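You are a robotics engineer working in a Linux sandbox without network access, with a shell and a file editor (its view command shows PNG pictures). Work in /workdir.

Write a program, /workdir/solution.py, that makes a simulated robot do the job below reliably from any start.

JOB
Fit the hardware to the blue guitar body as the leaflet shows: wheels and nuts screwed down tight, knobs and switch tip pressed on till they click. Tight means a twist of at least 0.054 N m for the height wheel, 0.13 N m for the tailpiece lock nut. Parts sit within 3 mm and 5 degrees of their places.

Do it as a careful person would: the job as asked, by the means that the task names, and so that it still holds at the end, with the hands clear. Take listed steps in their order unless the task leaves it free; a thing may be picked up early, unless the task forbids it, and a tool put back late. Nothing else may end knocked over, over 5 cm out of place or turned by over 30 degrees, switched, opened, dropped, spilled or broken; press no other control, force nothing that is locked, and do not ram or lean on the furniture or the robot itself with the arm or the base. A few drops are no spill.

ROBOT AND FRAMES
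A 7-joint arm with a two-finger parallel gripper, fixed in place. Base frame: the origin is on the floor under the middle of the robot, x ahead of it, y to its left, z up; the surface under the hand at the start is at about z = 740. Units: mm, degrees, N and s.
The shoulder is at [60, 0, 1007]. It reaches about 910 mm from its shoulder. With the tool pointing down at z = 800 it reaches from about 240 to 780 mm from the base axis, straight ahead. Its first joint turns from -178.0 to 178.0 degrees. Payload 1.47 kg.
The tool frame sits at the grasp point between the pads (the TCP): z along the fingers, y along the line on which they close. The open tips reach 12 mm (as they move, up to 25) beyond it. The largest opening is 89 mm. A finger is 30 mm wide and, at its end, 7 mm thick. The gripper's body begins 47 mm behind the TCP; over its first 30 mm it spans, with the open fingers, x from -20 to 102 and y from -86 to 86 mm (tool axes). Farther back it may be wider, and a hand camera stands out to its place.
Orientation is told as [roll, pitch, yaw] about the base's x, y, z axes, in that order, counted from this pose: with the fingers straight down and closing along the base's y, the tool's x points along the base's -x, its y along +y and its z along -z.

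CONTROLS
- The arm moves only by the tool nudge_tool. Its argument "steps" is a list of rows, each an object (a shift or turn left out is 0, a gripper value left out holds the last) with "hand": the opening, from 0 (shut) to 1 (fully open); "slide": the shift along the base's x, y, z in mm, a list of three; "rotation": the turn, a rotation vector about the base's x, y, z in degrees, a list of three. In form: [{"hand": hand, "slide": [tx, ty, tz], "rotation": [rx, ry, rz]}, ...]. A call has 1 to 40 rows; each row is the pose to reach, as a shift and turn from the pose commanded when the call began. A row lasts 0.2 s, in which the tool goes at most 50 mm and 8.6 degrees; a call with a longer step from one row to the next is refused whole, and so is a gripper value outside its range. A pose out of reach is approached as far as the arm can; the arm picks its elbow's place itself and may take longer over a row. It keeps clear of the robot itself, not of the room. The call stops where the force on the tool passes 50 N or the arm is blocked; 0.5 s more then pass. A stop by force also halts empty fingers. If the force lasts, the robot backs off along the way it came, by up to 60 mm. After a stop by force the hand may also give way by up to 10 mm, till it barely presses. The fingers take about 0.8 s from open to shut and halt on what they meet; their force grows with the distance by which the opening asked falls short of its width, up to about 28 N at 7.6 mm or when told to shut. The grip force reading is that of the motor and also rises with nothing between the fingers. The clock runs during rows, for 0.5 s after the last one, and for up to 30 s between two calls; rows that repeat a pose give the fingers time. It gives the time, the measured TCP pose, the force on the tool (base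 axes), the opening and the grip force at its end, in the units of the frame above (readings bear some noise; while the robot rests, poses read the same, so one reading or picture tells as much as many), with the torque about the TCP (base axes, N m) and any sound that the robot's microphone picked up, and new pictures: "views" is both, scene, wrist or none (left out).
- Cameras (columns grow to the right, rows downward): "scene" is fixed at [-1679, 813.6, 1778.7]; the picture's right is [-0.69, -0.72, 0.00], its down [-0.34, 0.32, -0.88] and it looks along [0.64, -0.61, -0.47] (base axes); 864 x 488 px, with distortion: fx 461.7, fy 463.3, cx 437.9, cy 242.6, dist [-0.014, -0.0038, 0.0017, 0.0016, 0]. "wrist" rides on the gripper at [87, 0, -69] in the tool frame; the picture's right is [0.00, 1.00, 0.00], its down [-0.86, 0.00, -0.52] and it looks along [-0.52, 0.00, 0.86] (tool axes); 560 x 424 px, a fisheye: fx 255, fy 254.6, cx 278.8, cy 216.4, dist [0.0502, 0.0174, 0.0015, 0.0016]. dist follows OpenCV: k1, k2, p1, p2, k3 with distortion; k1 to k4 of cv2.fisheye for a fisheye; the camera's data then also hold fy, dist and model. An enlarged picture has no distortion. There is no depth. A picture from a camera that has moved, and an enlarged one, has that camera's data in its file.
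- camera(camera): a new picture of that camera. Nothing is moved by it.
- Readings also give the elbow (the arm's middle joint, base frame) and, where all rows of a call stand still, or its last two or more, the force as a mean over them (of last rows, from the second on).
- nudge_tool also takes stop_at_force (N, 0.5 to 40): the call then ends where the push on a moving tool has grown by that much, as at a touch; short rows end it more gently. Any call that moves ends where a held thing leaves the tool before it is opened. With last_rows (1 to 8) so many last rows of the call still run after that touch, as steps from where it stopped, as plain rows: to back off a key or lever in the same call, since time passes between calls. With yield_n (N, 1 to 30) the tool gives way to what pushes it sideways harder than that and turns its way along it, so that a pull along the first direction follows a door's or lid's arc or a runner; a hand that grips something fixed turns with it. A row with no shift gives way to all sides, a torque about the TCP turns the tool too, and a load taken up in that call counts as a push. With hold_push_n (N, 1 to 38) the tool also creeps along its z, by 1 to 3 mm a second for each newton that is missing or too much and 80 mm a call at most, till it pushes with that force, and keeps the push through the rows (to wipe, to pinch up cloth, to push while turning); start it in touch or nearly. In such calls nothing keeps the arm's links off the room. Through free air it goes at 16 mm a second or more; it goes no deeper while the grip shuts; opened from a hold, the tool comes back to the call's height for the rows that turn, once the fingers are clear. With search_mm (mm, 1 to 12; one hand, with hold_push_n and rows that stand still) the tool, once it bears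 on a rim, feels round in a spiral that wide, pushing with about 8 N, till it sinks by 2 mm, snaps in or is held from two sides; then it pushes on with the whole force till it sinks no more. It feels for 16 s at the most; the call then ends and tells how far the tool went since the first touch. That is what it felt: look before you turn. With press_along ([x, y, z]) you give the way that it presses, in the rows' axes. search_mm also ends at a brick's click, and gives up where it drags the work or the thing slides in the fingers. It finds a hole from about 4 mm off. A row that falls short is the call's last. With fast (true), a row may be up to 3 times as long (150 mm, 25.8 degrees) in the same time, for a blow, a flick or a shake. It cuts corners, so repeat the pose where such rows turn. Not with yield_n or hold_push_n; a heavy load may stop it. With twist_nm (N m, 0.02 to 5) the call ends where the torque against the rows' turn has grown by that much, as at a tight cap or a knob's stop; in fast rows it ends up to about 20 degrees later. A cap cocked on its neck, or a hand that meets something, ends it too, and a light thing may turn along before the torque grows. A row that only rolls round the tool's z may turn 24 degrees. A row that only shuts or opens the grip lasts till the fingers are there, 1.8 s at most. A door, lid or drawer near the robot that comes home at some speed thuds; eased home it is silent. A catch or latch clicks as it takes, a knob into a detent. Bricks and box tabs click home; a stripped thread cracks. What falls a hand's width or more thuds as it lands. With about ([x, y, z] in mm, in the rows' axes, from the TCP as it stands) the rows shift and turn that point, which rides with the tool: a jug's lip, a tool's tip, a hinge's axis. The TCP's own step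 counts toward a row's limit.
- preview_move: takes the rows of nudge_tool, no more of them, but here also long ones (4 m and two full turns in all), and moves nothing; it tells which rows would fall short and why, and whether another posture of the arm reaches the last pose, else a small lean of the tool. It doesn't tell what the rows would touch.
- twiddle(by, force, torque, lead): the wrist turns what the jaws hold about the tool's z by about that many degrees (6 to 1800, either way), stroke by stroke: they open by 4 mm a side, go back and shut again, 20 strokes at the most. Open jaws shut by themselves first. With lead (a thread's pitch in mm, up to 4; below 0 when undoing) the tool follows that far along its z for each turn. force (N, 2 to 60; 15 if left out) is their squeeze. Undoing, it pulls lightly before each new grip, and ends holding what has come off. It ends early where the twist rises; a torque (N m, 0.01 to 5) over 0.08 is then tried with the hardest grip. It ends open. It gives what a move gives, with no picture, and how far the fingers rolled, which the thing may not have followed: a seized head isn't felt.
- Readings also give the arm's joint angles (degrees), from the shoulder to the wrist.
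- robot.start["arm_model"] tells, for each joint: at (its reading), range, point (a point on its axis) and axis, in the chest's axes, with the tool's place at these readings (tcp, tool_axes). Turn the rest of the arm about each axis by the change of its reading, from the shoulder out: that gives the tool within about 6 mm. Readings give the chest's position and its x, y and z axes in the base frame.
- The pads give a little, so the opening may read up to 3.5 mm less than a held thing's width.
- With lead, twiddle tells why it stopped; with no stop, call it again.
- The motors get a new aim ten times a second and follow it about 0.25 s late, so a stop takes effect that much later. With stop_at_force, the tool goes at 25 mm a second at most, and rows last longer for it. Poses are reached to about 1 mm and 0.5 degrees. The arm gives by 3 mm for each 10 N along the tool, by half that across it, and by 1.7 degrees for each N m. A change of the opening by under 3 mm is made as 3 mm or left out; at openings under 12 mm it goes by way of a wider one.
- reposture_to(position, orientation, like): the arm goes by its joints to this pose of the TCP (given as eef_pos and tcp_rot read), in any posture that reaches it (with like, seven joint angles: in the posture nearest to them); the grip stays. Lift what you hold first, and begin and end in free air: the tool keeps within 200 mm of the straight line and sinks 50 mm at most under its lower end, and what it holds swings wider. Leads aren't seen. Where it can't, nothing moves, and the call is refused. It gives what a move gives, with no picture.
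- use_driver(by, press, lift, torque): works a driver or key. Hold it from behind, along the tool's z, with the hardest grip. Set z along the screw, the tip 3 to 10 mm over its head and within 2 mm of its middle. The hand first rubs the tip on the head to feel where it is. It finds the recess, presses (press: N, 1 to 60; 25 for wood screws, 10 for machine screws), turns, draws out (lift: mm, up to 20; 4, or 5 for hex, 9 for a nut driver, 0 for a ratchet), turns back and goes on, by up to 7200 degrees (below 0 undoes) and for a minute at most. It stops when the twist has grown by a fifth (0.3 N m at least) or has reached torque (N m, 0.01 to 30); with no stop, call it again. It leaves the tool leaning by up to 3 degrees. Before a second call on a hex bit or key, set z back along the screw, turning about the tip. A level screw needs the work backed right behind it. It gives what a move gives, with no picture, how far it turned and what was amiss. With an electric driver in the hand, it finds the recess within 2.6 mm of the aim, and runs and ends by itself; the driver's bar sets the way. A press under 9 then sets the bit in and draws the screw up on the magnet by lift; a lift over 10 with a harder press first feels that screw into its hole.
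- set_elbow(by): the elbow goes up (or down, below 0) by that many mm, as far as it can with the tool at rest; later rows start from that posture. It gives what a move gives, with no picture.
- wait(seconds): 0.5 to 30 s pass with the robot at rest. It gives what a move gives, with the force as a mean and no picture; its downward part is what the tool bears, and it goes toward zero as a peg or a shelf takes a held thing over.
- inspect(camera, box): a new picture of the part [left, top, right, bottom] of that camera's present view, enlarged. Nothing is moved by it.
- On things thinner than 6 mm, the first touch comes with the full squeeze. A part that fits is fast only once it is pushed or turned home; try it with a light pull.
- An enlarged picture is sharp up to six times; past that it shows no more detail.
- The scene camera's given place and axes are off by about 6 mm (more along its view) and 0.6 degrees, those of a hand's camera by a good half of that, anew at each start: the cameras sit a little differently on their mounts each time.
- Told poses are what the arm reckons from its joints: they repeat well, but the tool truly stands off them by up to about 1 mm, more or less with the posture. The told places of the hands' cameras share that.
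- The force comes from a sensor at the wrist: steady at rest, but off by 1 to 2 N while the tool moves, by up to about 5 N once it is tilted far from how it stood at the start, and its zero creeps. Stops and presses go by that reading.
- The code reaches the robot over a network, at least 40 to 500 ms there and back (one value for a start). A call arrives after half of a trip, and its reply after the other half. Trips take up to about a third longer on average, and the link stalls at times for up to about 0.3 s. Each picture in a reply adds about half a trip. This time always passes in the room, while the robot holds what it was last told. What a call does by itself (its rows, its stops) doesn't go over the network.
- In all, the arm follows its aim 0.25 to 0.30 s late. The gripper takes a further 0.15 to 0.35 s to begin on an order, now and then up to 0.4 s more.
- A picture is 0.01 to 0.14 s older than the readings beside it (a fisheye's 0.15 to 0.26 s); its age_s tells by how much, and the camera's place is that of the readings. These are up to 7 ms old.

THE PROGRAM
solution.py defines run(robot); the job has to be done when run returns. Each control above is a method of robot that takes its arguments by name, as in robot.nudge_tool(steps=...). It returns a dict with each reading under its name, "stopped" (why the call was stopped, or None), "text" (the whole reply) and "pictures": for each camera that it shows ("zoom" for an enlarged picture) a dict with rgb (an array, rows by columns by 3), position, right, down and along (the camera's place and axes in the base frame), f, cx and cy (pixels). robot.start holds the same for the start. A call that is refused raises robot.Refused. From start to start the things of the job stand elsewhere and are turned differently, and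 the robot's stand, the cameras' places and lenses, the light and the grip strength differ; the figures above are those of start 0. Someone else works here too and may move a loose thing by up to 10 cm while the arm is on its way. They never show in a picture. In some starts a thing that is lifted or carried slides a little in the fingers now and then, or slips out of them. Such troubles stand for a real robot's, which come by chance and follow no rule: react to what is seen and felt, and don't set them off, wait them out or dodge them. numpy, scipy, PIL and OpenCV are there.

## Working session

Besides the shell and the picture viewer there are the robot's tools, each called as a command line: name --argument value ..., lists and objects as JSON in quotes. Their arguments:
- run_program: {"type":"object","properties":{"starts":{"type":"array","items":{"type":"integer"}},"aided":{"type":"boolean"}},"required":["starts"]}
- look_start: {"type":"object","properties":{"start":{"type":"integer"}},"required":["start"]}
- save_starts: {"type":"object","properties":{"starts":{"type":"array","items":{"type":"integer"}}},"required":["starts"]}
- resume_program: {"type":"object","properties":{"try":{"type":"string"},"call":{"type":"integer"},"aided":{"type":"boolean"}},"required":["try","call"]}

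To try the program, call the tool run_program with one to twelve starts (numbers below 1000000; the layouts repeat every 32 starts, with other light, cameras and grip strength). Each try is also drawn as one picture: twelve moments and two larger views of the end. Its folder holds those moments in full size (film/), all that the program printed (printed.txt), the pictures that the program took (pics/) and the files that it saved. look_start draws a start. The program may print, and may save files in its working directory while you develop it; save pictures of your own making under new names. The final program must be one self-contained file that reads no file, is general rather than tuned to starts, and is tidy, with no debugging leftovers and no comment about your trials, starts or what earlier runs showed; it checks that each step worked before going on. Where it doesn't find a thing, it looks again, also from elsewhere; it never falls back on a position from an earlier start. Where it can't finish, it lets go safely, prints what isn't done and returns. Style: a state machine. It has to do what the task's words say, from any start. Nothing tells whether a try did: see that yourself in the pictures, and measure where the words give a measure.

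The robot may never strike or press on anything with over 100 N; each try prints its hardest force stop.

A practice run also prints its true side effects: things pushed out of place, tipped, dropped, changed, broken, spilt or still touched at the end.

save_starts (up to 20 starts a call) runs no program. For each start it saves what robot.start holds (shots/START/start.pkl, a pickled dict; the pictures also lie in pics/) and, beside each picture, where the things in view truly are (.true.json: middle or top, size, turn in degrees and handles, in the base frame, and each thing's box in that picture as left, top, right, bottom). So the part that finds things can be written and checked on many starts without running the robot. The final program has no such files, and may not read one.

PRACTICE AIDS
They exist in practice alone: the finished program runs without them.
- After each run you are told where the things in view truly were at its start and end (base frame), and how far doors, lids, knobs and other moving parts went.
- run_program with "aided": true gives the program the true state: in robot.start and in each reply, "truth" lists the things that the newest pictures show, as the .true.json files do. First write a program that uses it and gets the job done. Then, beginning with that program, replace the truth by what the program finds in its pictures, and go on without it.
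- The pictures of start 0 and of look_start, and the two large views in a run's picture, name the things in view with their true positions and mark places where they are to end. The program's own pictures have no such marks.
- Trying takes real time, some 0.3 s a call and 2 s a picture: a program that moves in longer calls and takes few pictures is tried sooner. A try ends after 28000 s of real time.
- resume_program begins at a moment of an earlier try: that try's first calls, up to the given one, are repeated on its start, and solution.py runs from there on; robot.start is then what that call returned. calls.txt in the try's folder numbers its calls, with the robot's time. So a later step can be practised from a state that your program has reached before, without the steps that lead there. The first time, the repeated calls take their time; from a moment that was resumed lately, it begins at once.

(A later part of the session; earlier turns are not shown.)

run_program --starts '[128,129,131,134,136,137,139,140,141,142,143,133]' --aided true

```text
start 128: the program ran to its end; ended at 1471 s after 613 calls; force stops 0; side effects: none; picture: runs/029_start128/film.png
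truly, at the start (base frame, mm): gold humbucker middle [133.0, 697.0, 766.0], turned -25.0 degrees; pickup ring middle [68.0, 619.0, 764.0], turned -45.0 degrees; black humbucker middle [208.0, 611.0, 766.0], turned -146.0 degrees; pickup ring middle [124.0, 563.0, 764.0], turned -45.0 degrees; saddle bridge middle [-8.0, 511.0, 760.0], turned -154.0 degrees; tailpiece middle [-12.0, 623.0, 745.0], turned -49.0 degrees; switch ring middle [566.0, -21.0, 762.0], turned -45.0 degrees; height wheel middle [460.0, 50.0, 764.0], turned -45.0 degrees; tailpiece lock nut middle [418.0, 28.0, 758.0], turned -140.0 degrees; height wheel middle [499.0, 11.0, 764.0], turned -45.0 degrees; amber speed knob middle [597.0, 110.0, 760.0], turned -177.0 degrees; amber speed knob middle [525.0, 126.0, 760.0], turned 133.0 degrees; black speed knob middle [692.0, 202.0, 760.0], turned -43.0 degrees; black speed knob middle [662.0, 298.0, 752.0], turned 137.0 degrees; body work board middle [354.0, 333.0, 752.0], turned -45.0 degrees; guitar body middle [354.0, 332.0, 788.0], turned -45.0 degrees
truly, at the end (base frame, mm): gold humbucker middle [133.0, 697.0, 766.0], turned -25.0 degrees; pickup ring middle [68.0, 620.0, 764.0], turned -45.0 degrees; black humbucker middle [208.0, 611.0, 766.0], turned -146.0 degrees; pickup ring middle [124.0, 563.0, 764.0], turned -45.0 degrees; saddle bridge middle [-8.0, 511.0, 760.0], turned -154.0 degrees; tailpiece middle [110.0, 436.0, 758.0], turned -10.0 degrees; tailpiece spacer middle [501.0, 91.0, 765.0], turned -45.0 degrees; tailpiece spacer middle [540.0, 52.0, 765.0], turned -45.0 degrees; switch ring middle [670.0, 80.0, 754.0], turned 46.0 degrees; height wheel middle [460.0, 50.0, 764.0], turned -45.0 degrees; tailpiece lock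 nut middle [418.0, 28.0, 758.0], turned -140.0 degrees; height wheel middle [499.0, 11.0, 764.0], turned -45.0 degrees; amber speed knob middle [597.0, 110.0, 760.0], turned -177.0 degrees; amber speed knob middle [525.0, 126.0, 760.0], turned 133.0 degrees; black speed knob middle [692.0, 202.0, 760.0], turned -43.0 degrees; black speed knob middle [606.0, 193.0, 760.0], turned -108.0 degrees
Trouble in SEARCH: the arm did not get where it was sent (stopped in row 4: the arm was blocked (arm near the robot's body); the commanded pose is now the measured one)
Trouble in PICK: the jaws shut to 0.0 mm, not to the width of the switch ring
Trouble in PICK: the jaws shut to 0.0 mm, not to the width of the switch ring
Trouble in PICK: the jaws shut to 0.0 mm, not to the width of the switch ring
Trouble in PICK: the jaws shut to 0.0 mm, not to the width of the switch ring
Trouble in PICK: the jaws shut to 0.0 mm, not to the width of the switch ring
Trouble in PICK: the jaws shut to 0.0 mm, not to the width of the switch ring
Trouble in PICK: the jaws shut to 0.0 mm, not to the width of the switch ring
Trouble in INSERT: the switch tip has gone down beside its pin
Trouble in INSERT: the switch tip has gone down beside its pin
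Not done: the spacer at (99, 41) on the body
Not done: the spacer at (99, -41) on the body
Not done: the height wheel at (55, 37) on the body
Not done: the height wheel at (55, -37) on the body
Not done: the tailpiece at (99, 0) on the body
Not done: the bridge at (55, 0) on the body
Not done: the lock nut at (99, 41) on the body
Not done: the lock nut at (99, -41) on the body
Not done: the black humbucker at (11, 0) on the body
Not done: the gold humbucker at (-91, 0) on the body
Not done: the pickup ring at (11, 0) on the body
Not done: the pickup ring at (-91, 0) on the body
Not done: the amber knob at (71, -88) on the body
Not done: the amber knob at (123, -76) on the body
Not done: the black knob at (101, -128) on the body
Not done: the black knob at (153, -112) on the body
Not done: the switch ring at (-111, 84) on the body

start 129: the program ran to its end; ended at 4252 s after 1757 calls; force stops 0; side effects: none; picture: runs/029_start129/film.png
truly, at the start (base frame, mm): gold humbucker middle [220.0, 771.0, 766.0], turned -45.0 degrees; pickup ring middle [139.0, 690.0, 764.0], turned -45.0 degrees; black humbucker middle [258.0, 590.0, 766.0], turned -32.0 degrees; pickup ring middle [195.0, 634.0, 764.0], turned -45.0 degrees; saddle bridge middle [-19.0, 615.0, 747.0], turned 129.0 degrees; tailpiece middle [59.0, 561.0, 758.0], turned -45.0 degrees; switch ring middle [637.0, 50.0, 762.0], turned -45.0 degrees; amber speed knob middle [662.0, 297.0, 760.0], turned -153.0 degrees; amber speed knob middle [677.0, 191.0, 760.0], turned 80.0 degrees; black speed knob middle [715.0, 387.0, 747.0], turned 148.0 degrees; black speed knob middle [648.0, 153.0, 760.0], turned -173.0 degrees
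truly, at the end (base frame, mm): gold humbucker middle [182.0, 505.0, 766.0], turned -10.0 degrees; pickup ring middle [139.0, 690.0, 764.0], turned -45.0 degrees; black humbucker middle [258.0, 590.0, 766.0], turned -32.0 degrees; pickup ring middle [195.0, 634.0, 764.0], turned -45.0 degrees; saddle bridge middle [-19.0, 620.0, 747.0], turned 122.0 degrees; tailpiece middle [59.0, 561.0, 758.0], turned -45.0 degrees; tailpiece spacer middle [571.0, 161.0, 765.0], turned -45.0 degrees; tailpiece spacer middle [610.0, 122.0, 765.0], turned -45.0 degrees; switch ring middle [637.0, 50.0, 762.0], turned -45.0 degrees; height wheel middle [531.0, 121.0, 764.0], turned -45.0 degrees; tailpiece lock nut middle [739.0, 350.0, 745.0], turned 3.0 degrees; height wheel middle [570.0, 82.0, 764.0], turned -45.0 degrees; tailpiece lock nut middle [611.0, 205.0, 758.0], turned -132.0 degrees; amber speed knob middle [662.0, 297.0, 760.0], turned -153.0 degrees; amber speed knob middle [677.0, 191.0, 760.0], turned 80.0 degrees; black speed knob middle [119.0, 534.0, 760.0], turned -170.0 degrees
Trouble in RESTAGE: the arm did not get where it was sent (stopped in row 1: the held thing left the tool; the commanded pose is now the measured one)
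Trouble in SEARCH: no lock nut is to be seen
Trouble in SEARCH: the arm did not get where it was sent (stopped in row 7: the arm was blocked (arm near the robot's body); the commanded pose is now the measured one)
Trouble in SEARCH: the arm did not get where it was sent (stopped in row 7: the arm was blocked (arm near the robot's body); the commanded pose is now the measured one)
Trouble in SEARCH: no lock nut is to be seen
Trouble in SEARCH: no lock nut is to be seen
Trouble in SEARCH: no switch ring is to be seen
Trouble in SEARCH: the arm did not get where it was sent (stopped in row 13: the arm was blocked (arm near the robot's body); the commanded pose is now the measured one)
Trouble in SEARCH: no switch ring is to be seen
Trouble in SEARCH: no switch ring is to be seen
Trouble in INSERT: the switch tip has gone down beside its pin
Not done: the spacer at (99, 41) on the body
Not done: the spacer at (99, -41) on the body
Not done: the height wheel at (55, 37) on the body
Not done: the height wheel at (55, -37) on the body
Not done: the tailpiece at (99, 0) on the body
Not done: the bridge at (55, 0) on the body
Not done: the lock nut at (99, 41) on the body
Not done: the lock nut at (99, -41) on the body
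Not done: the black humbucker at (11, 0) on the body
Not done: the gold humbucker at (-91, 0) on the body
Not done: the pickup ring at (11, 0) on the body
Not done: the pickup ring at (-91, 0) on the body
Not done: the amber knob at (71, -88) on the body
Not done: the amber knob at (123, -76) on the body
Not done: the black knob at (101, -128) on the body
Not done: the black knob at (153, -112) on the body
Not done: the switch ring at (-111, 84) on the body

start 131: the program ran to its end; ended at 4317 s after 1408 calls; force stops 0; side effects: none; picture: runs/029_start131/film.png
truly, at the start (base frame, mm): gold humbucker middle [624.0, 403.0, 766.0], turned 117.0 degrees; pickup ring middle [486.0, 390.0, 764.0], turned -90.0 degrees; black humbucker middle [634.0, 257.0, 766.0], turned 163.0 degrees; pickup ring middle [486.0, 310.0, 764.0], turned -90.0 degrees; saddle bridge middle [312.0, 428.0, 760.0], turned -149.0 degrees; tailpiece middle [371.0, 320.0, 758.0], turned -90.0 degrees; tailpiece spacer middle [418.0, -290.0, 765.0], turned -90.0 degrees; tailpiece spacer middle [418.0, -345.0, 765.0], turned -90.0 degrees; switch ring middle [386.0, -415.0, 762.0], turned -90.0 degrees; height wheel middle [361.0, -290.0, 764.0], turned -90.0 degrees; tailpiece lock nut middle [615.0, -244.0, 758.0], turned 93.0 degrees; height wheel middle [361.0, -345.0, 764.0], turned -90.0 degrees; tailpiece lock nut middle [305.0, -246.0, 748.0], turned 90.0 degrees; amber speed knob middle [659.0, -306.0, 760.0], turned -23.0 degrees; amber speed knob middle [300.0, -167.0, 753.0], turned -153.0 degrees; black speed knob middle [459.0, -340.0, 760.0], turned -166.0 degrees
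truly, at the end (base frame, mm): gold humbucker middle [624.0, 403.0, 766.0], turned 117.0 degrees; pickup ring middle [486.0, 390.0, 764.0], turned -90.0 degrees; black humbucker middle [634.0, 257.0, 766.0], turned 163.0 degrees; pickup ring middle [486.0, 310.0, 764.0], turned -90.0 degrees; saddle bridge middle [387.0, 231.0, 760.0], turned 130.0 degrees; tailpiece middle [371.0, 320.0, 758.0], turned -90.0 degrees; tailpiece spacer middle [418.0, -290.0, 765.0], turned -90.0 degrees; tailpiece spacer middle [418.0, -345.0, 765.0], turned -90.0 degrees; switch ring middle [386.0, -415.0, 762.0], turned -90.0 degrees; height wheel middle [361.0, -290.0, 764.0], turned -90.0 degrees; tailpiece lock nut middle [615.0, -244.0, 758.0], turned 93.0 degrees; height wheel middle [361.0, -345.0, 764.0], turned -90.0 degrees; tailpiece lock nut middle [501.0, -287.0, 758.0], turned -139.0 degrees; amber speed knob middle [659.0, -306.0, 760.0], turned -23.0 degrees; amber speed knob middle [472.0, 211.0, 760.0], turned -105.0 degrees; black speed knob middle [459.0, -340.0, 760.0], turned -166.0 degrees
Trouble in SEARCH: no gold humbucker is to be seen
Trouble in SEARCH: no gold humbucker is to be seen
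Trouble in SEARCH: no gold humbucker is to be seen
Trouble in SEARCH: no switch ring is to be seen
Trouble in SEARCH: no switch ring is to be seen
Trouble in SEARCH: no switch ring is to be seen
Not done: the spacer at (99, 41) on the body
Not done: the spacer at (99, -41) on the body
Not done: the height wheel at (55, 37) on the body
Not done: the height wheel at (55, -37) on the body
Not done: the tailpiece at (99, 0) on the body
Not done: the bridge at (55, 0) on the body
Not done: the lock nut at (99, 41) on the body
Not done: the lock nut at (99, -41) on the body
Not done: the black humbucker at (11, 0) on the body
Not done: the gold humbucker at (-91, 0) on the body
Not done: the pickup ring at (11, 0) on the body
Not done: the pickup ring at (-91, 0) on the body
Not done: the amber knob at (71, -88) on the body
Not done: the amber knob at (123, -76) on the body
Not done: the black knob at (101, -128) on the body
Not done: the black knob at (153, -112) on the body
Not done: the switch ring at (-111, 84) on the body

start 134: the program ran to its end; ended at 1387 s after 601 calls; force stops 0; side effects: none; picture: runs/029_start134/film.png
truly, at the start (base frame, mm): gold humbucker middle [220.0, 630.0, 766.0], turned -45.0 degrees; pickup ring middle [139.0, 549.0, 764.0], turned -45.0 degrees; black humbucker middle [350.0, 544.0, 766.0], turned 133.0 degrees; pickup ring middle [195.0, 492.0, 764.0], turned -45.0 degrees; saddle bridge middle [141.0, 646.0, 754.0], turned -8.0 degrees; tailpiece middle [37.0, 486.0, 758.0], turned -2.0 degrees; switch ring middle [637.0, -91.0, 762.0], turned -45.0 degrees; height wheel middle [531.0, -21.0, 764.0], turned -45.0 degrees; tailpiece lock nut middle [438.0, -39.0, 745.0], turned -94.0 degrees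; height wheel middle [570.0, -59.0, 764.0], turned -45.0 degrees; tailpiece lock nut middle [357.0, 41.0, 745.0], turned -66.0 degrees; amber speed knob middle [692.0, 126.0, 760.0], turned -78.0 degrees; amber speed knob middle [657.0, 12.0, 760.0], turned 68.0 degrees; black speed knob middle [682.0, 178.0, 760.0], turned -41.0 degrees; black speed knob middle [718.0, 240.0, 747.0], turned -61.0 degrees; guitar body middle [425.0, 261.0, 788.0], turned -45.0 degrees
truly, at the end (base frame, mm): gold humbucker middle [220.0, 630.0, 766.0], turned -45.0 degrees; pickup ring middle [139.0, 549.0, 764.0], turned -45.0 degrees; black humbucker middle [350.0, 544.0, 766.0], turned 133.0 degrees; pickup ring middle [195.0, 492.0, 764.0], turned -45.0 degrees; saddle bridge middle [178.0, 367.0, 760.0], turned -9.0 degrees; tailpiece middle [37.0, 486.0, 758.0], turned -2.0 degrees; tailpiece spacer middle [610.0, -19.0, 765.0], turned -45.0 degrees; switch ring middle [723.0, 53.0, 754.0], turned -38.0 degrees; height wheel middle [531.0, -21.0, 764.0], turned -45.0 degrees; height wheel middle [570.0, -59.0, 764.0], turned -45.0 degrees; tailpiece lock nut middle [611.0, 64.0, 758.0], turned -143.0 degrees; amber speed knob middle [692.0, 126.0, 760.0], turned -78.0 degrees; amber speed knob middle [657.0, 12.0, 760.0], turned 68.0 degrees; black speed knob middle [682.0, 178.0, 760.0], turned -41.0 degrees; black speed knob middle [718.0, 240.0, 747.0], turned -61.0 degrees; switch tip middle [663.0, 75.0, 758.0], turned -110.0 degrees
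Trouble in LOCATE: the arm did not get where it was sent (None)
Trouble in PICK: the jaws shut to 0.0 mm, not to the width of the switch ring
Trouble in PICK: the jaws shut to 0.0 mm, not to the width of the switch ring
Trouble in PICK: the jaws shut to 0.0 mm, not to the width of the switch ring
Trouble in PICK: the jaws shut to 0.0 mm, not to the width of the switch ring
Trouble in PICK: the jaws shut to 0.0 mm, not to the width of the switch ring
Trouble in PICK: the jaws shut to 0.0 mm, not to the width of the switch ring
Trouble in PICK: the jaws shut to 0.0 mm, not to the width of the switch ring
Trouble in PICK: the fingers met something on their way to the switch tip
Trouble in PICK: the fingers met something on their way to the switch tip
Trouble in PICK: the fingers met something on their way to the switch tip
Trouble in PICK: the fingers met something on their way to the switch tip
Trouble in PICK: the fingers met something on their way to the switch tip
Trouble in PICK: the fingers met something on their way to the switch tip
Trouble in PICK: the fingers met something on their way to the switch tip
Trouble in PICK: the fingers met something on their way to the switch tip
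Not done: the spacer at (99, 41) on the body
Not done: the spacer at (99, -41) on the body
Not done: the height wheel at (55, 37) on the body
Not done: the height wheel at (55, -37) on the body
Not done: the tailpiece at (99, 0) on the body
Not done: the bridge at (55, 0) on the body
Not done: the lock nut at (99, 41) on the body
Not done: the lock nut at (99, -41) on the body
Not done: the black humbucker at (11, 0) on the body
Not done: the gold humbucker at (-91, 0) on the body
Not done: the pickup ring at (11, 0) on the body
Not done: the pickup ring at (-91, 0) on the body
Not done: the amber knob at (71, -88) on the body
Not done: the amber knob at (123, -76) on the body
Not done: the black knob at (101, -128) on the body
Not done: the black knob at (153, -112) on the body
Not done: the switch ring at (-111, 84) on the body
Not done: the switch tip at (-111, 84) on the body

start 136: the program ran to its end; ended at 1000 s after 440 calls; force stops 0; side effects: none; picture: runs/029_start136/film.png
truly, at the start (base frame, mm): gold humbucker middle [119.0, 756.0, 763.0], turned -87.0 degrees; pickup ring middle [68.0, 619.0, 764.0], turned -45.0 degrees; black humbucker middle [243.0, 668.0, 766.0], turned -1.0 degrees; pickup ring middle [124.0, 563.0, 764.0], turned -45.0 degrees; saddle bridge middle [21.0, 395.0, 747.0], turned 47.0 degrees; tailpiece middle [-30.0, 515.0, 758.0], turned -70.0 degrees; tailpiece spacer middle [501.0, 91.0, 765.0], turned -45.0 degrees; tailpiece spacer middle [540.0, 52.0, 765.0], turned -45.0 degrees; switch ring middle [566.0, -21.0, 762.0], turned -45.0 degrees; height wheel middle [460.0, 50.0, 764.0], turned -45.0 degrees; tailpiece lock nut middle [412.0, 64.0, 758.0], turned -155.0 degrees; height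 wheel middle [499.0, 11.0, 764.0], turned -45.0 degrees; tailpiece lock nut middle [456.0, -32.0, 745.0], turned -118.0 degrees; amber speed knob middle [670.0, 177.0, 760.0], turned 45.0 degrees; amber speed knob middle [553.0, 129.0, 760.0], turned -56.0 degrees; black speed knob middle [617.0, 151.0, 760.0], turned 103.0 degrees
truly, at the end (base frame, mm): gold humbucker middle [188.0, 485.0, 766.0], turned -80.0 degrees; pickup ring middle [68.0, 619.0, 764.0], turned -45.0 degrees; black humbucker middle [243.0, 668.0, 766.0], turned -1.0 degrees; pickup ring middle [124.0, 563.0, 764.0], turned -45.0 degrees; saddle bridge middle [21.0, 395.0, 747.0], turned 47.0 degrees; tailpiece middle [-30.0, 516.0, 758.0], turned -70.0 degrees; tailpiece spacer middle [501.0, 91.0, 765.0], turned -45.0 degrees; tailpiece spacer middle [540.0, 52.0, 765.0], turned -45.0 degrees; switch ring middle [561.0, 88.0, 754.0], turned 170.0 degrees; height wheel middle [460.0, 50.0, 764.0], turned -45.0 degrees; tailpiece lock nut middle [412.0, 64.0, 758.0], turned -155.0 degrees; height wheel middle [499.0, 11.0, 764.0], turned -45.0 degrees; tailpiece lock nut middle [456.0, -32.0, 745.0], turned -118.0 degrees; amber speed knob middle [670.0, 178.0, 760.0], turned 45.0 degrees; amber speed knob middle [553.0, 129.0, 760.0], turned -56.0 degrees; black speed knob middle [617.0, 151.0, 760.0], turned 103.0 degrees
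Trouble in PICK: the fingers met something on their way to the bridge
Trouble in PICK: the jaws shut to 0.0 mm, not to the width of the switch ring
Trouble in PICK: the jaws shut to 0.0 mm, not to the width of the switch ring
Trouble in PICK: the jaws shut to 0.0 mm, not to the width of the switch ring
Trouble in PICK: the jaws shut to 0.0 mm, not to the width of the switch ring
Trouble in PICK: the jaws shut to 0.0 mm, not to the width of the switch ring
Trouble in PICK: the jaws shut to 0.0 mm, not to the width of the switch ring
Trouble in PICK: the jaws shut to 0.0 mm, not to the width of the switch ring
Trouble in PICK: the jaws shut to 0.0 mm, not to the width of the switch ring
Not done: the spacer at (99, 41) on the body
Not done: the spacer at (99, -41) on the body
Not done: the height wheel at (55, 37) on the body
Not done: the height wheel at (55, -37) on the body
Not done: the tailpiece at (99, 0) on the body
Not done: the bridge at (55, 0) on the body
Not done: the lock nut at (99, 41) on the body
Not done: the lock nut at (99, -41) on the body
Not done: the black humbucker at (11, 0) on the body
Not done: the gold humbucker at (-91, 0) on the body
Not done: the pickup ring at (11, 0) on the body
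Not done: the pickup ring at (-91, 0) on the body
Not done: the amber knob at (71, -88) on the body
Not done: the amber knob at (123, -76) on the body
Not done: the black knob at (101, -128) on the body
Not done: the black knob at (153, -112) on the body
Not done: the switch ring at (-111, 84) on the body

start 137: the program ran to its end; ended at 1083 s after 449 calls; force stops 0; side effects: none; picture: runs/029_start137/film.png
truly, at the start (base frame, mm): gold humbucker middle [633.0, 501.0, 766.0], turned 73.0 degrees; pickup ring middle [486.0, 490.0, 764.0], turned -90.0 degrees; black humbucker middle [613.0, 364.0, 766.0], turned -109.0 degrees; pickup ring middle [486.0, 410.0, 764.0], turned -90.0 degrees; saddle bridge middle [530.0, 575.0, 746.0], turned 122.0 degrees; tailpiece middle [371.0, 420.0, 758.0], turned -90.0 degrees; tailpiece spacer middle [418.0, -190.0, 765.0], turned -90.0 degrees; tailpiece spacer middle [418.0, -245.0, 765.0], turned -90.0 degrees; switch ring middle [386.0, -315.0, 762.0], turned -90.0 degrees; height wheel middle [361.0, -190.0, 764.0], turned -90.0 degrees; height wheel middle [361.0, -245.0, 764.0], turned -90.0 degrees; tailpiece lock nut middle [316.0, -246.0, 758.0], turned 99.0 degrees; amber speed knob middle [691.0, -208.0, 747.0], turned -167.0 degrees; amber speed knob middle [645.0, -160.0, 760.0], turned -167.0 degrees; black speed knob middle [457.0, -229.0, 760.0], turned -151.0 degrees; black speed knob middle [341.0, -154.0, 760.0], turned -177.0 degrees
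truly, at the end (base frame, mm): gold humbucker middle [554.0, -210.0, 766.0], turned -20.0 degrees; pickup ring middle [486.0, 490.0, 764.0], turned -90.0 degrees; black humbucker middle [613.0, 364.0, 766.0], turned -109.0 degrees; pickup ring middle [486.0, 410.0, 764.0], turned -90.0 degrees; saddle bridge middle [388.0, 336.0, 760.0], turned -140.0 degrees; tailpiece middle [371.0, 420.0, 758.0], turned -90.0 degrees; tailpiece spacer middle [418.0, -190.0, 765.0], turned -90.0 degrees; tailpiece spacer middle [418.0, -245.0, 765.0], turned -90.0 degrees; switch ring middle [634.0, -267.0, 754.0], turned 93.0 degrees; height wheel middle [361.0, -190.0, 764.0], turned -90.0 degrees; tailpiece lock nut middle [679.0, -33.0, 745.0], turned -46.0 degrees; height wheel middle [361.0, -245.0, 764.0], turned -90.0 degrees; tailpiece lock nut middle [316.0, -246.0, 758.0], turned 99.0 degrees; amber speed knob middle [536.0, -312.0, 760.0], turned -35.0 degrees; amber speed knob middle [645.0, -160.0, 760.0], turned -167.0 degrees; black speed knob middle [457.0, -229.0, 760.0], turned -151.0 degrees
Trouble in PICK: the jaws shut to 0.0 mm, not to the width of the switch ring
Trouble in PICK: the jaws shut to 0.0 mm, not to the width of the switch ring
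Trouble in PICK: the jaws shut to 0.0 mm, not to the width of the switch ring
Trouble in PICK: the jaws shut to 0.0 mm, not to the width of the switch ring
Trouble in PICK: the jaws shut to 0.0 mm, not to the width of the switch ring
Trouble in PICK: the jaws shut to 0.0 mm, not to the width of the switch ring
Trouble in PICK: the jaws shut to 0.0 mm, not to the width of the switch ring
Trouble in PICK: the jaws shut to 0.0 mm, not to the width of the switch ring
Trouble in INSERT: the switch tip has gone down beside its pin
Not done: the spacer at (99, 41) on the body
Not done: the spacer at (99, -41) on the body
Not done: the height wheel at (55, 37) on the body
Not done: the height wheel at (55, -37) on the body
Not done: the tailpiece at (99, 0) on the body
Not done: the bridge at (55, 0) on the body
Not done: the lock nut at (99, 41) on the body
Not done: the lock nut at (99, -41) on the body
Not done: the black humbucker at (11, 0) on the body
Not done: the gold humbucker at (-91, 0) on the body
Not done: the pickup ring at (11, 0) on the body
Not done: the pickup ring at (-91, 0) on the body
Not done: the amber knob at (71, -88) on the body
Not done: the amber knob at (123, -76) on the body
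Not done: the black knob at (101, -128) on the body
Not done: the black knob at (153, -112) on the body
Not done: the switch ring at (-111, 84) on the body

start 139: the program ran to its end; ended at 3071 s after 1025 calls; force stops 0; side effects: none; picture: runs/029_start139/film.png
truly, at the start (base frame, mm): gold humbucker middle [327.0, 301.0, 766.0], turned -164.0 degrees; pickup ring middle [436.0, 340.0, 764.0], turned -90.0 degrees; black humbucker middle [566.0, 247.0, 766.0], turned 2.0 degrees; pickup ring middle [436.0, 260.0, 764.0], turned -90.0 degrees; saddle bridge middle [334.0, 397.0, 747.0], turned 89.0 degrees; tailpiece middle [575.0, 401.0, 745.0], turned 99.0 degrees; tailpiece spacer middle [368.0, -340.0, 765.0], turned -90.0 degrees; tailpiece spacer middle [368.0, -395.0, 765.0], turned -90.0 degrees; switch ring middle [336.0, -465.0, 762.0], turned -90.0 degrees; height wheel middle [311.0, -340.0, 764.0], turned -90.0 degrees; tailpiece lock nut middle [443.0, -346.0, 758.0], turned 147.0 degrees; height wheel middle [311.0, -395.0, 764.0], turned -90.0 degrees; tailpiece lock nut middle [426.0, -395.0, 758.0], turned -90.0 degrees; amber speed knob middle [490.0, -311.0, 760.0], turned -67.0 degrees; amber speed knob middle [624.0, -218.0, 747.0], turned -154.0 degrees; black speed knob middle [628.0, -332.0, 747.0], turned -62.0 degrees
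truly, at the end (base frame, mm): gold humbucker middle [327.0, 301.0, 766.0], turned -164.0 degrees; pickup ring middle [436.0, 340.0, 764.0], turned -90.0 degrees; black humbucker middle [566.0, 247.0, 766.0], turned 2.0 degrees; pickup ring middle [436.0, 260.0, 764.0], turned -90.0 degrees; saddle bridge middle [426.0, 160.0, 760.0], turned 0.0 degrees; tailpiece middle [567.0, 414.0, 745.0], turned 118.0 degrees; tailpiece spacer middle [368.0, -340.0, 765.0], turned -90.0 degrees; tailpiece spacer middle [368.0, -395.0, 765.0], turned -90.0 degrees; switch ring middle [336.0, -465.0, 762.0], turned -90.0 degrees; height wheel middle [311.0, -340.0, 764.0], turned -90.0 degrees; tailpiece lock nut middle [443.0, -346.0, 758.0], turned 147.0 degrees; height wheel middle [311.0, -395.0, 764.0], turned -90.0 degrees; tailpiece lock nut middle [426.0, -395.0, 758.0], turned -90.0 degrees; amber speed knob middle [490.0, -311.0, 760.0], turned -67.0 degrees; amber speed knob middle [624.0, -218.0, 747.0], turned -154.0 degrees; black speed knob middle [628.0, -332.0, 747.0], turned -62.0 degrees
Trouble in SEARCH: no switch ring is to be seen
Trouble in SEARCH: no switch ring is to be seen
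Trouble in SEARCH: no switch ring is to be seen
Not done: the spacer at (99, 41) on the body
Not done: the spacer at (99, -41) on the body
Not done: the height wheel at (55, 37) on the body
Not done: the height wheel at (55, -37) on the body
Not done: the tailpiece at (99, 0) on the body
Not done: the bridge at (55, 0) on the body
Not done: the lock nut at (99, 41) on the body
Not done: the lock nut at (99, -41) on the body
Not done: the black humbucker at (11, 0) on the body
Not done: the gold humbucker at (-91, 0) on the body
Not done: the pickup ring at (11, 0) on the body
Not done: the pickup ring at (-91, 0) on the body
Not done: the amber knob at (71, -88) on the body
Not done: the amber knob at (123, -76) on the body
Not done: the black knob at (101, -128) on the body
Not done: the black knob at (153, -112) on the body
Not done: the switch ring at (-111, 84) on the body

start 140: the program ran to its end; ended at 1052 s after 454 calls; force stops 0; side effects: none; picture: runs/029_start140/film.png
truly, at the start (base frame, mm): gold humbucker middle [527.0, 368.0, 766.0], turned -156.0 degrees; pickup ring middle [436.0, 340.0, 764.0], turned -90.0 degrees; black humbucker middle [551.0, 260.0, 766.0], turned -90.0 degrees; pickup ring middle [436.0, 260.0, 764.0], turned -90.0 degrees; saddle bridge middle [319.0, 354.0, 760.0], turned 31.0 degrees; tailpiece middle [321.0, 270.0, 758.0], turned -90.0 degrees; tailpiece spacer middle [368.0, -340.0, 765.0], turned -90.0 degrees; tailpiece spacer middle [368.0, -395.0, 765.0], turned -90.0 degrees; switch ring middle [336.0, -465.0, 762.0], turned -90.0 degrees; height wheel middle [311.0, -340.0, 764.0], turned -90.0 degrees; tailpiece lock nut middle [326.0, -305.0, 758.0], turned 107.0 degrees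; height wheel middle [311.0, -395.0, 764.0], turned -90.0 degrees; tailpiece lock nut middle [437.0, -385.0, 758.0], turned -40.0 degrees; amber speed knob middle [274.0, -402.0, 760.0], turned -1.0 degrees; amber speed knob middle [407.0, -332.0, 760.0], turned -46.0 degrees; black speed knob middle [455.0, -315.0, 760.0], turned -117.0 degrees
truly, at the end (base frame, mm): gold humbucker middle [527.0, 368.0, 766.0], turned -156.0 degrees; pickup ring middle [436.0, 340.0, 764.0], turned -90.0 degrees; black humbucker middle [551.0, 260.0, 766.0], turned -90.0 degrees; pickup ring middle [436.0, 260.0, 764.0], turned -90.0 degrees; saddle bridge middle [319.0, 354.0, 760.0], turned 31.0 degrees; tailpiece middle [321.0, 270.0, 758.0], turned -90.0 degrees; tailpiece spacer middle [368.0, -340.0, 765.0], turned -90.0 degrees; tailpiece spacer middle [368.0, -395.0, 765.0], turned -90.0 degrees; switch ring middle [507.0, -411.0, 754.0], turned -59.0 degrees; height wheel middle [311.0, -340.0, 764.0], turned -90.0 degrees; tailpiece lock nut middle [326.0, -305.0, 758.0], turned 107.0 degrees; height wheel middle [311.0, -395.0, 764.0], turned -90.0 degrees; tailpiece lock nut middle [437.0, -385.0, 758.0], turned -41.0 degrees; amber speed knob middle [274.0, -402.0, 760.0], turned -1.0 degrees; amber speed knob middle [407.0, -332.0, 760.0], turned -47.0 degrees; black speed knob middle [455.0, -315.0, 760.0], turned -117.0 degrees
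Trouble in SHOVE: there is no room to take the black knob
Trouble in PICK: the jaws shut to 0.0 mm, not to the width of the switch ring
Trouble in PICK: the jaws shut to 0.0 mm, not to the width of the switch ring
Trouble in PICK: the jaws shut to 0.0 mm, not to the width of the switch ring
Trouble in PICK: the jaws shut to 0.0 mm, not to the width of the switch ring
Trouble in PICK: the jaws shut to 0.0 mm, not to the width of the switch ring
Trouble in PICK: the jaws shut to 0.0 mm, not to the width of the switch ring
Trouble in PICK: the jaws shut to 0.0 mm, not to the width of the switch ring
Trouble in PICK: the jaws shut to 0.0 mm, not to the width of the switch ring
Trouble in INSERT: the switch tip has gone down beside its pin
Not done: the spacer at (99, 41) on the body
Not done: the spacer at (99, -41) on the body
Not done: the height wheel at (55, 37) on the body
Not done: the height wheel at (55, -37) on the body
Not done: the tailpiece at (99, 0) on the body
Not done: the bridge at (55, 0) on the body
Not done: the lock nut at (99, 41) on the body
Not done: the lock nut at (99, -41) on the body
Not done: the black humbucker at (11, 0) on the body
Not done: the gold humbucker at (-91, 0) on the body
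Not done: the pickup ring at (11, 0) on the body
Not done: the pickup ring at (-91, 0) on the body
Not done: the amber knob at (71, -88) on the body
Not done: the amber knob at (123, -76) on the body
Not done: the black knob at (101, -128) on the body
Not done: the black knob at (153, -112) on the body
Not done: the switch ring at (-111, 84) on the body

start 141: the program ran to its end; ended at 965 s after 417 calls; force stops 0; side effects: none; picture: runs/029_start141/film.png
truly, at the start (base frame, mm): gold humbucker middle [755.0, 458.0, 760.0], turned 97.0 degrees; pickup ring middle [586.0, 390.0, 764.0], turned -90.0 degrees; black humbucker middle [628.0, 240.0, 766.0], turned 71.0 degrees; pickup ring middle [586.0, 310.0, 764.0], turned -90.0 degrees; saddle bridge middle [685.0, 424.0, 760.0], turned -163.0 degrees; tailpiece middle [390.0, 240.0, 745.0], turned -1.0 degrees; tailpiece spacer middle [518.0, -290.0, 765.0], turned -90.0 degrees; tailpiece spacer middle [518.0, -345.0, 765.0], turned -90.0 degrees; switch ring middle [486.0, -415.0, 762.0], turned -90.0 degrees; height wheel middle [461.0, -290.0, 764.0], turned -90.0 degrees; tailpiece lock nut middle [398.0, -356.0, 745.0], turned 172.0 degrees; height wheel middle [461.0, -345.0, 764.0], turned -90.0 degrees; amber speed knob middle [575.0, -283.0, 760.0], turned 175.0 degrees; amber speed knob middle [737.0, -295.0, 760.0], turned -81.0 degrees; black speed knob middle [733.0, -250.0, 760.0], turned -12.0 degrees; black speed knob middle [627.0, -344.0, 760.0], turned -59.0 degrees
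truly, at the end (base frame, mm): gold humbucker middle [476.0, 369.0, 766.0], turned 150.0 degrees; pickup ring middle [586.0, 390.0, 764.0], turned -90.0 degrees; black humbucker middle [628.0, 240.0, 766.0], turned 71.0 degrees; pickup ring middle [586.0, 310.0, 764.0], turned -90.0 degrees; saddle bridge middle [486.0, 230.0, 760.0], turned -140.0 degrees; tailpiece middle [390.0, 240.0, 745.0], turned -1.0 degrees; tailpiece spacer middle [518.0, -290.0, 765.0], turned -90.0 degrees; tailpiece spacer middle [518.0, -345.0, 765.0], turned -90.0 degrees; switch ring middle [430.0, -400.0, 754.0], turned 169.0 degrees; height wheel middle [461.0, -290.0, 764.0], turned -90.0 degrees; tailpiece lock nut middle [398.0, -356.0, 745.0], turned 172.0 degrees; height wheel middle [461.0, -345.0, 764.0], turned -90.0 degrees; amber speed knob middle [575.0, -283.0, 760.0], turned 175.0 degrees; amber speed knob middle [666.0, -285.0, 760.0], turned -40.0 degrees; black speed knob middle [566.0, -364.0, 760.0], turned -56.0 degrees; black speed knob middle [627.0, -344.0, 760.0], turned -59.0 degrees
Trouble in PICK: the arm did not get where it was sent (None)
Trouble in PICK: the jaws shut to 0.0 mm, not to the width of the switch ring
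Trouble in PICK: the jaws shut to 0.0 mm, not to the width of the switch ring
Trouble in PICK: the jaws shut to 0.0 mm, not to the width of the switch ring
Trouble in PICK: the jaws shut to 0.0 mm, not to the width of the switch ring
Trouble in PICK: the jaws shut to 0.0 mm, not to the width of the switch ring
Trouble in PICK: the jaws shut to 0.0 mm, not to the width of the switch ring
Trouble in PICK: the jaws shut to 0.0 mm, not to the width of the switch ring
Trouble in PICK: the jaws shut to 0.0 mm, not to the width of the switch ring
Not done: the spacer at (99, 41) on the body
Not done: the spacer at (99, -41) on the body
Not done: the height wheel at (55, 37) on the body
Not done: the height wheel at (55, -37) on the body
Not done: the tailpiece at (99, 0) on the body
Not done: the bridge at (55, 0) on the body
Not done: the lock nut at (99, 41) on the body
Not done: the lock nut at (99, -41) on the body
Not done: the black humbucker at (11, 0) on the body
Not done: the gold humbucker at (-91, 0) on the body
Not done: the pickup ring at (11, 0) on the body
Not done: the pickup ring at (-91, 0) on the body
Not done: the amber knob at (71, -88) on the body
Not done: the amber knob at (123, -76) on the body
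Not done: the black knob at (101, -128) on the body
Not done: the black knob at (153, -112) on the body
Not done: the switch ring at (-111, 84) on the body

start 142: the program ran to its end; ended at 999 s after 413 calls; force stops 0; side effects: none; picture: runs/029_start142/film.png
truly, at the start (base frame, mm): gold humbucker middle [645.0, 405.0, 761.0], turned -77.0 degrees; pickup ring middle [486.0, 340.0, 764.0], turned -90.0 degrees; black humbucker middle [596.0, 190.0, 766.0], turned -53.0 degrees; pickup ring middle [486.0, 260.0, 764.0], turned -90.0 degrees; saddle bridge middle [337.0, 395.0, 757.0], turned -48.0 degrees; tailpiece middle [371.0, 270.0, 758.0], turned -90.0 degrees; tailpiece spacer middle [418.0, -340.0, 765.0], turned -90.0 degrees; tailpiece spacer middle [418.0, -395.0, 765.0], turned -90.0 degrees; switch ring middle [386.0, -465.0, 762.0], turned -90.0 degrees; height wheel middle [361.0, -340.0, 764.0], turned -90.0 degrees; tailpiece lock nut middle [299.0, -165.0, 748.0], turned -93.0 degrees; height wheel middle [361.0, -395.0, 764.0], turned -90.0 degrees; tailpiece lock nut middle [559.0, -392.0, 758.0], turned -108.0 degrees; amber speed knob middle [677.0, -292.0, 747.0], turned 106.0 degrees; amber speed knob middle [322.0, -354.0, 760.0], turned -160.0 degrees; black speed knob middle [516.0, -383.0, 760.0], turned 26.0 degrees
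truly, at the end (base frame, mm): gold humbucker middle [476.0, 164.0, 766.0], turned 140.0 degrees; pickup ring middle [486.0, 340.0, 764.0], turned -90.0 degrees; black humbucker middle [596.0, 190.0, 766.0], turned -53.0 degrees; pickup ring middle [486.0, 260.0, 764.0], turned -90.0 degrees; saddle bridge middle [347.0, 338.0, 760.0], turned -56.0 degrees; tailpiece middle [371.0, 270.0, 758.0], turned -90.0 degrees; tailpiece spacer middle [418.0, -340.0, 765.0], turned -90.0 degrees; tailpiece spacer middle [418.0, -395.0, 765.0], turned -90.0 degrees; switch ring middle [556.0, -470.0, 754.0], turned -117.0 degrees; height wheel middle [361.0, -340.0, 764.0], turned -90.0 degrees; tailpiece lock nut middle [398.0, 173.0, 758.0], turned 73.0 degrees; height wheel middle [361.0, -395.0, 764.0], turned -90.0 degrees; tailpiece lock nut middle [559.0, -392.0, 758.0], turned -108.0 degrees; amber speed knob middle [677.0, -292.0, 747.0], turned 106.0 degrees; amber speed knob middle [322.0, -354.0, 760.0], turned -160.0 degrees; black speed knob middle [516.0, -383.0, 760.0], turned 26.0 degrees
Trouble in RESTAGE: the arm did not get where it was sent (stopped in row 6: the held thing left the tool; the commanded pose is now the measured one)
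Trouble in PICK: the jaws shut to 0.0 mm, not to the width of the switch ring
Trouble in PICK: the jaws shut to 0.0 mm, not to the width of the switch ring
Trouble in PICK: the jaws shut to 0.0 mm, not to the width of the switch ring
Trouble in PICK: the jaws shut to 0.0 mm, not to the width of the switch ring
Trouble in PICK: the jaws shut to 0.0 mm, not to the width of the switch ring
Trouble in PICK: the jaws shut to 0.0 mm, not to the width of the switch ring
Trouble in PICK: the jaws shut to 0.0 mm, not to the width of the switch ring
Trouble in PICK: the jaws shut to 0.0 mm, not to the width of the switch ring
Not done: the spacer at (99, 41) on the body
Not done: the spacer at (99, -41) on the body
Not done: the height wheel at (55, 37) on the body
Not done: the height wheel at (55, -37) on the body
Not done: the tailpiece at (99, 0) on the body
Not done: the bridge at (55, 0) on the body
Not done: the lock nut at (99, 41) on the body
Not done: the lock nut at (99, -41) on the body
Not done: the black humbucker at (11, 0) on the body
Not done: the gold humbucker at (-91, 0) on the body
Not done: the pickup ring at (11, 0) on the body
Not done: the pickup ring at (-91, 0) on the body
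Not done: the amber knob at (71, -88) on the body
Not done: the amber knob at (123, -76) on the body
Not done: the black knob at (101, -128) on the body
Not done: the black knob at (153, -112) on the body
Not done: the switch ring at (-111, 84) on the body

start 143: the program ran to its end; ended at 1862 s after 685 calls; force stops 0; side effects: none; picture: runs/029_start143/film.png
truly, at the start (base frame, mm): gold humbucker middle [230.0, 823.0, 759.0], turned 143.0 degrees; pickup ring middle [174.0, 655.0, 764.0], turned -45.0 degrees; black humbucker middle [141.0, 507.0, 766.0], turned -127.0 degrees; pickup ring middle [231.0, 598.0, 764.0], turned -45.0 degrees; saddle bridge middle [59.0, 580.0, 760.0], turned -2.0 degrees; tailpiece middle [101.0, 453.0, 749.0], turned 39.0 degrees; switch ring middle [672.0, 15.0, 762.0], turned -45.0 degrees; amber speed knob middle [717.0, 374.0, 753.0], turned -111.0 degrees; amber speed knob middle [675.0, 230.0, 760.0], turned -48.0 degrees; black speed knob middle [773.0, 285.0, 760.0], turned -39.0 degrees; black speed knob middle [700.0, 167.0, 760.0], turned -29.0 degrees; guitar body middle [460.0, 367.0, 788.0], turned -45.0 degrees; body work board middle [460.0, 368.0, 752.0], turned -45.0 degrees
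truly, at the end (base frame, mm): gold humbucker middle [112.0, 588.0, 766.0], turned 0.0 degrees; pickup ring middle [174.0, 655.0, 764.0], turned -45.0 degrees; black humbucker middle [141.0, 507.0, 766.0], turned -127.0 degrees; pickup ring middle [231.0, 598.0, 764.0], turned -45.0 degrees; saddle bridge middle [59.0, 580.0, 760.0], turned -2.0 degrees; tailpiece middle [240.0, 478.0, 762.0], turned 33.0 degrees; tailpiece spacer middle [607.0, 126.0, 765.0], turned -45.0 degrees; tailpiece spacer middle [646.0, 87.0, 765.0], turned -45.0 degrees; switch ring middle [628.0, 6.0, 754.0], turned -53.0 degrees; height wheel middle [566.0, 86.0, 764.0], turned -45.0 degrees; tailpiece lock nut middle [571.0, 24.0, 758.0], turned -164.0 degrees; height wheel middle [605.0, 47.0, 764.0], turned -45.0 degrees; tailpiece lock nut middle [654.0, 122.0, 758.0], turned -79.0 degrees; amber speed knob middle [293.0, 521.0, 760.0], turned -136.0 degrees; amber speed knob middle [675.0, 230.0, 760.0], turned -48.0 degrees; black speed knob middle [644.0, 171.0, 760.0], turned -42.0 degrees
Trouble in PICK: the jaws shut to 0.0 mm, not to the width of the switch ring
Trouble in PICK: the jaws shut to 0.0 mm, not to the width of the switch ring
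Trouble in PICK: the jaws shut to 0.0 mm, not to the width of the switch ring
Trouble in PICK: the jaws shut to 0.0 mm, not to the width of the switch ring
Trouble in PICK: the jaws shut to 0.0 mm, not to the width of the switch ring
Trouble in PICK: the jaws shut to 0.0 mm, not to the width of the switch ring
Trouble in PICK: the jaws shut to 0.0 mm, not to the width of the switch ring
Trouble in PICK: the jaws shut to 0.0 mm, not to the width of the switch ring
Not done: the spacer at (99, 41) on the body
Not done: the spacer at (99, -41) on the body
Not done: the height wheel at (55, 37) on the body
Not done: the height wheel at (55, -37) on the body
Not done: the tailpiece at (99, 0) on the body
Not done: the bridge at (55, 0) on the body
Not done: the lock nut at (99, 41) on the body
Not done: the lock nut at (99, -41) on the body
Not done: the black humbucker at (11, 0) on the body
Not done: the gold humbucker at (-91, 0) on the body
Not done: the pickup ring at (11, 0) on the body
Not done: the pickup ring at (-91, 0) on the body
Not done: the amber knob at (71, -88) on the body
Not done: the amber knob at (123, -76) on the body
Not done: the black knob at (101, -128) on the body
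Not done: the black knob at (153, -112) on the body
Not done: the switch ring at (-111, 84) on the body

start 133: the program ran to its end; ended at 910 s after 403 calls; force stops 0; side effects: none; picture: runs/029_start133/film.png
truly, at the start (base frame, mm): gold humbucker middle [180.0, 713.0, 766.0], turned 12.0 degrees; pickup ring middle [33.0, 655.0, 764.0], turned -45.0 degrees; black humbucker middle [173.0, 572.0, 766.0], turned -62.0 degrees; pickup ring middle [89.0, 598.0, 764.0], turned -45.0 degrees; saddle bridge middle [76.0, 340.0, 747.0], turned -141.0 degrees; tailpiece middle [-43.0, 532.0, 758.0], turned 92.0 degrees; tailpiece spacer middle [465.0, 126.0, 765.0], turned -45.0 degrees; tailpiece spacer middle [504.0, 87.0, 765.0], turned -45.0 degrees; switch ring middle [531.0, 15.0, 762.0], turned -45.0 degrees; height wheel middle [425.0, 86.0, 764.0], turned -45.0 degrees; tailpiece lock nut middle [567.0, 158.0, 758.0], turned -137.0 degrees; height wheel middle [464.0, 47.0, 764.0], turned -45.0 degrees; tailpiece lock nut middle [385.0, 38.0, 745.0], turned -162.0 degrees; amber speed knob middle [604.0, 195.0, 760.0], turned 4.0 degrees; amber speed knob middle [318.0, 108.0, 754.0], turned 140.0 degrees; black speed knob middle [642.0, 306.0, 754.0], turned -147.0 degrees
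truly, at the end (base frame, mm): gold humbucker middle [175.0, 669.0, 766.0], turned -10.0 degrees; pickup ring middle [33.0, 655.0, 764.0], turned -45.0 degrees; black humbucker middle [173.0, 572.0, 766.0], turned -62.0 degrees; pickup ring middle [89.0, 598.0, 764.0], turned -45.0 degrees; saddle bridge middle [75.0, 471.0, 760.0], turned 170.0 degrees; tailpiece middle [-43.0, 532.0, 758.0], turned 92.0 degrees; tailpiece spacer middle [465.0, 126.0, 765.0], turned -45.0 degrees; tailpiece spacer middle [504.0, 87.0, 765.0], turned -45.0 degrees; switch ring middle [581.0, 110.0, 754.0], turned -151.0 degrees; height wheel middle [425.0, 86.0, 764.0], turned -45.0 degrees; tailpiece lock nut middle [567.0, 158.0, 758.0], turned -137.0 degrees; height wheel middle [464.0, 47.0, 764.0], turned -45.0 degrees; tailpiece lock nut middle [385.0, 38.0, 745.0], turned -162.0 degrees; amber speed knob middle [656.0, 150.0, 760.0], turned 5.0 degrees; amber speed knob middle [632.0, 129.0, 760.0], turned 167.0 degrees; black speed knob middle [506.0, 172.0, 760.0], turned -132.0 degrees
Trouble in PICK: the jaws shut to 0.0 mm, not to the width of the switch ring
Trouble in PICK: the jaws shut to 0.0 mm, not to the width of the switch ring
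Trouble in PICK: the jaws shut to 0.0 mm, not to the width of the switch ring
Trouble in PICK: the jaws shut to 0.0 mm, not to the width of the switch ring
Trouble in PICK: the jaws shut to 0.0 mm, not to the width of the switch ring
Trouble in PICK: the jaws shut to 0.0 mm, not to the width of the switch ring
Trouble in PICK: the jaws shut to 0.0 mm, not to the width of the switch ring
Trouble in PICK: the jaws shut to 0.0 mm, not to the width of the switch ring
Not done: the spacer at (99, 41) on the body
Not done: the spacer at (99, -41) on the body
Not done: the height wheel at (55, 37) on the body
Not done: the height wheel at (55, -37) on the body
Not done: the tailpiece at (99, 0) on the body
Not done: the bridge at (55, 0) on the body
Not done: the lock nut at (99, 41) on the body
Not done: the lock nut at (99, -41) on the body
Not done: the black humbucker at (11, 0) on the body
Not done: the gold humbucker at (-91, 0) on the body
Not done: the pickup ring at (11, 0) on the body
Not done: the pickup ring at (-91, 0) on the body
Not done: the amber knob at (71, -88) on the body
Not done: the amber knob at (123, -76) on the body
Not done: the black knob at (101, -128) on the body
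Not done: the black knob at (153, -112) on the body
Not done: the switch ring at (-111, 84) on the body
```

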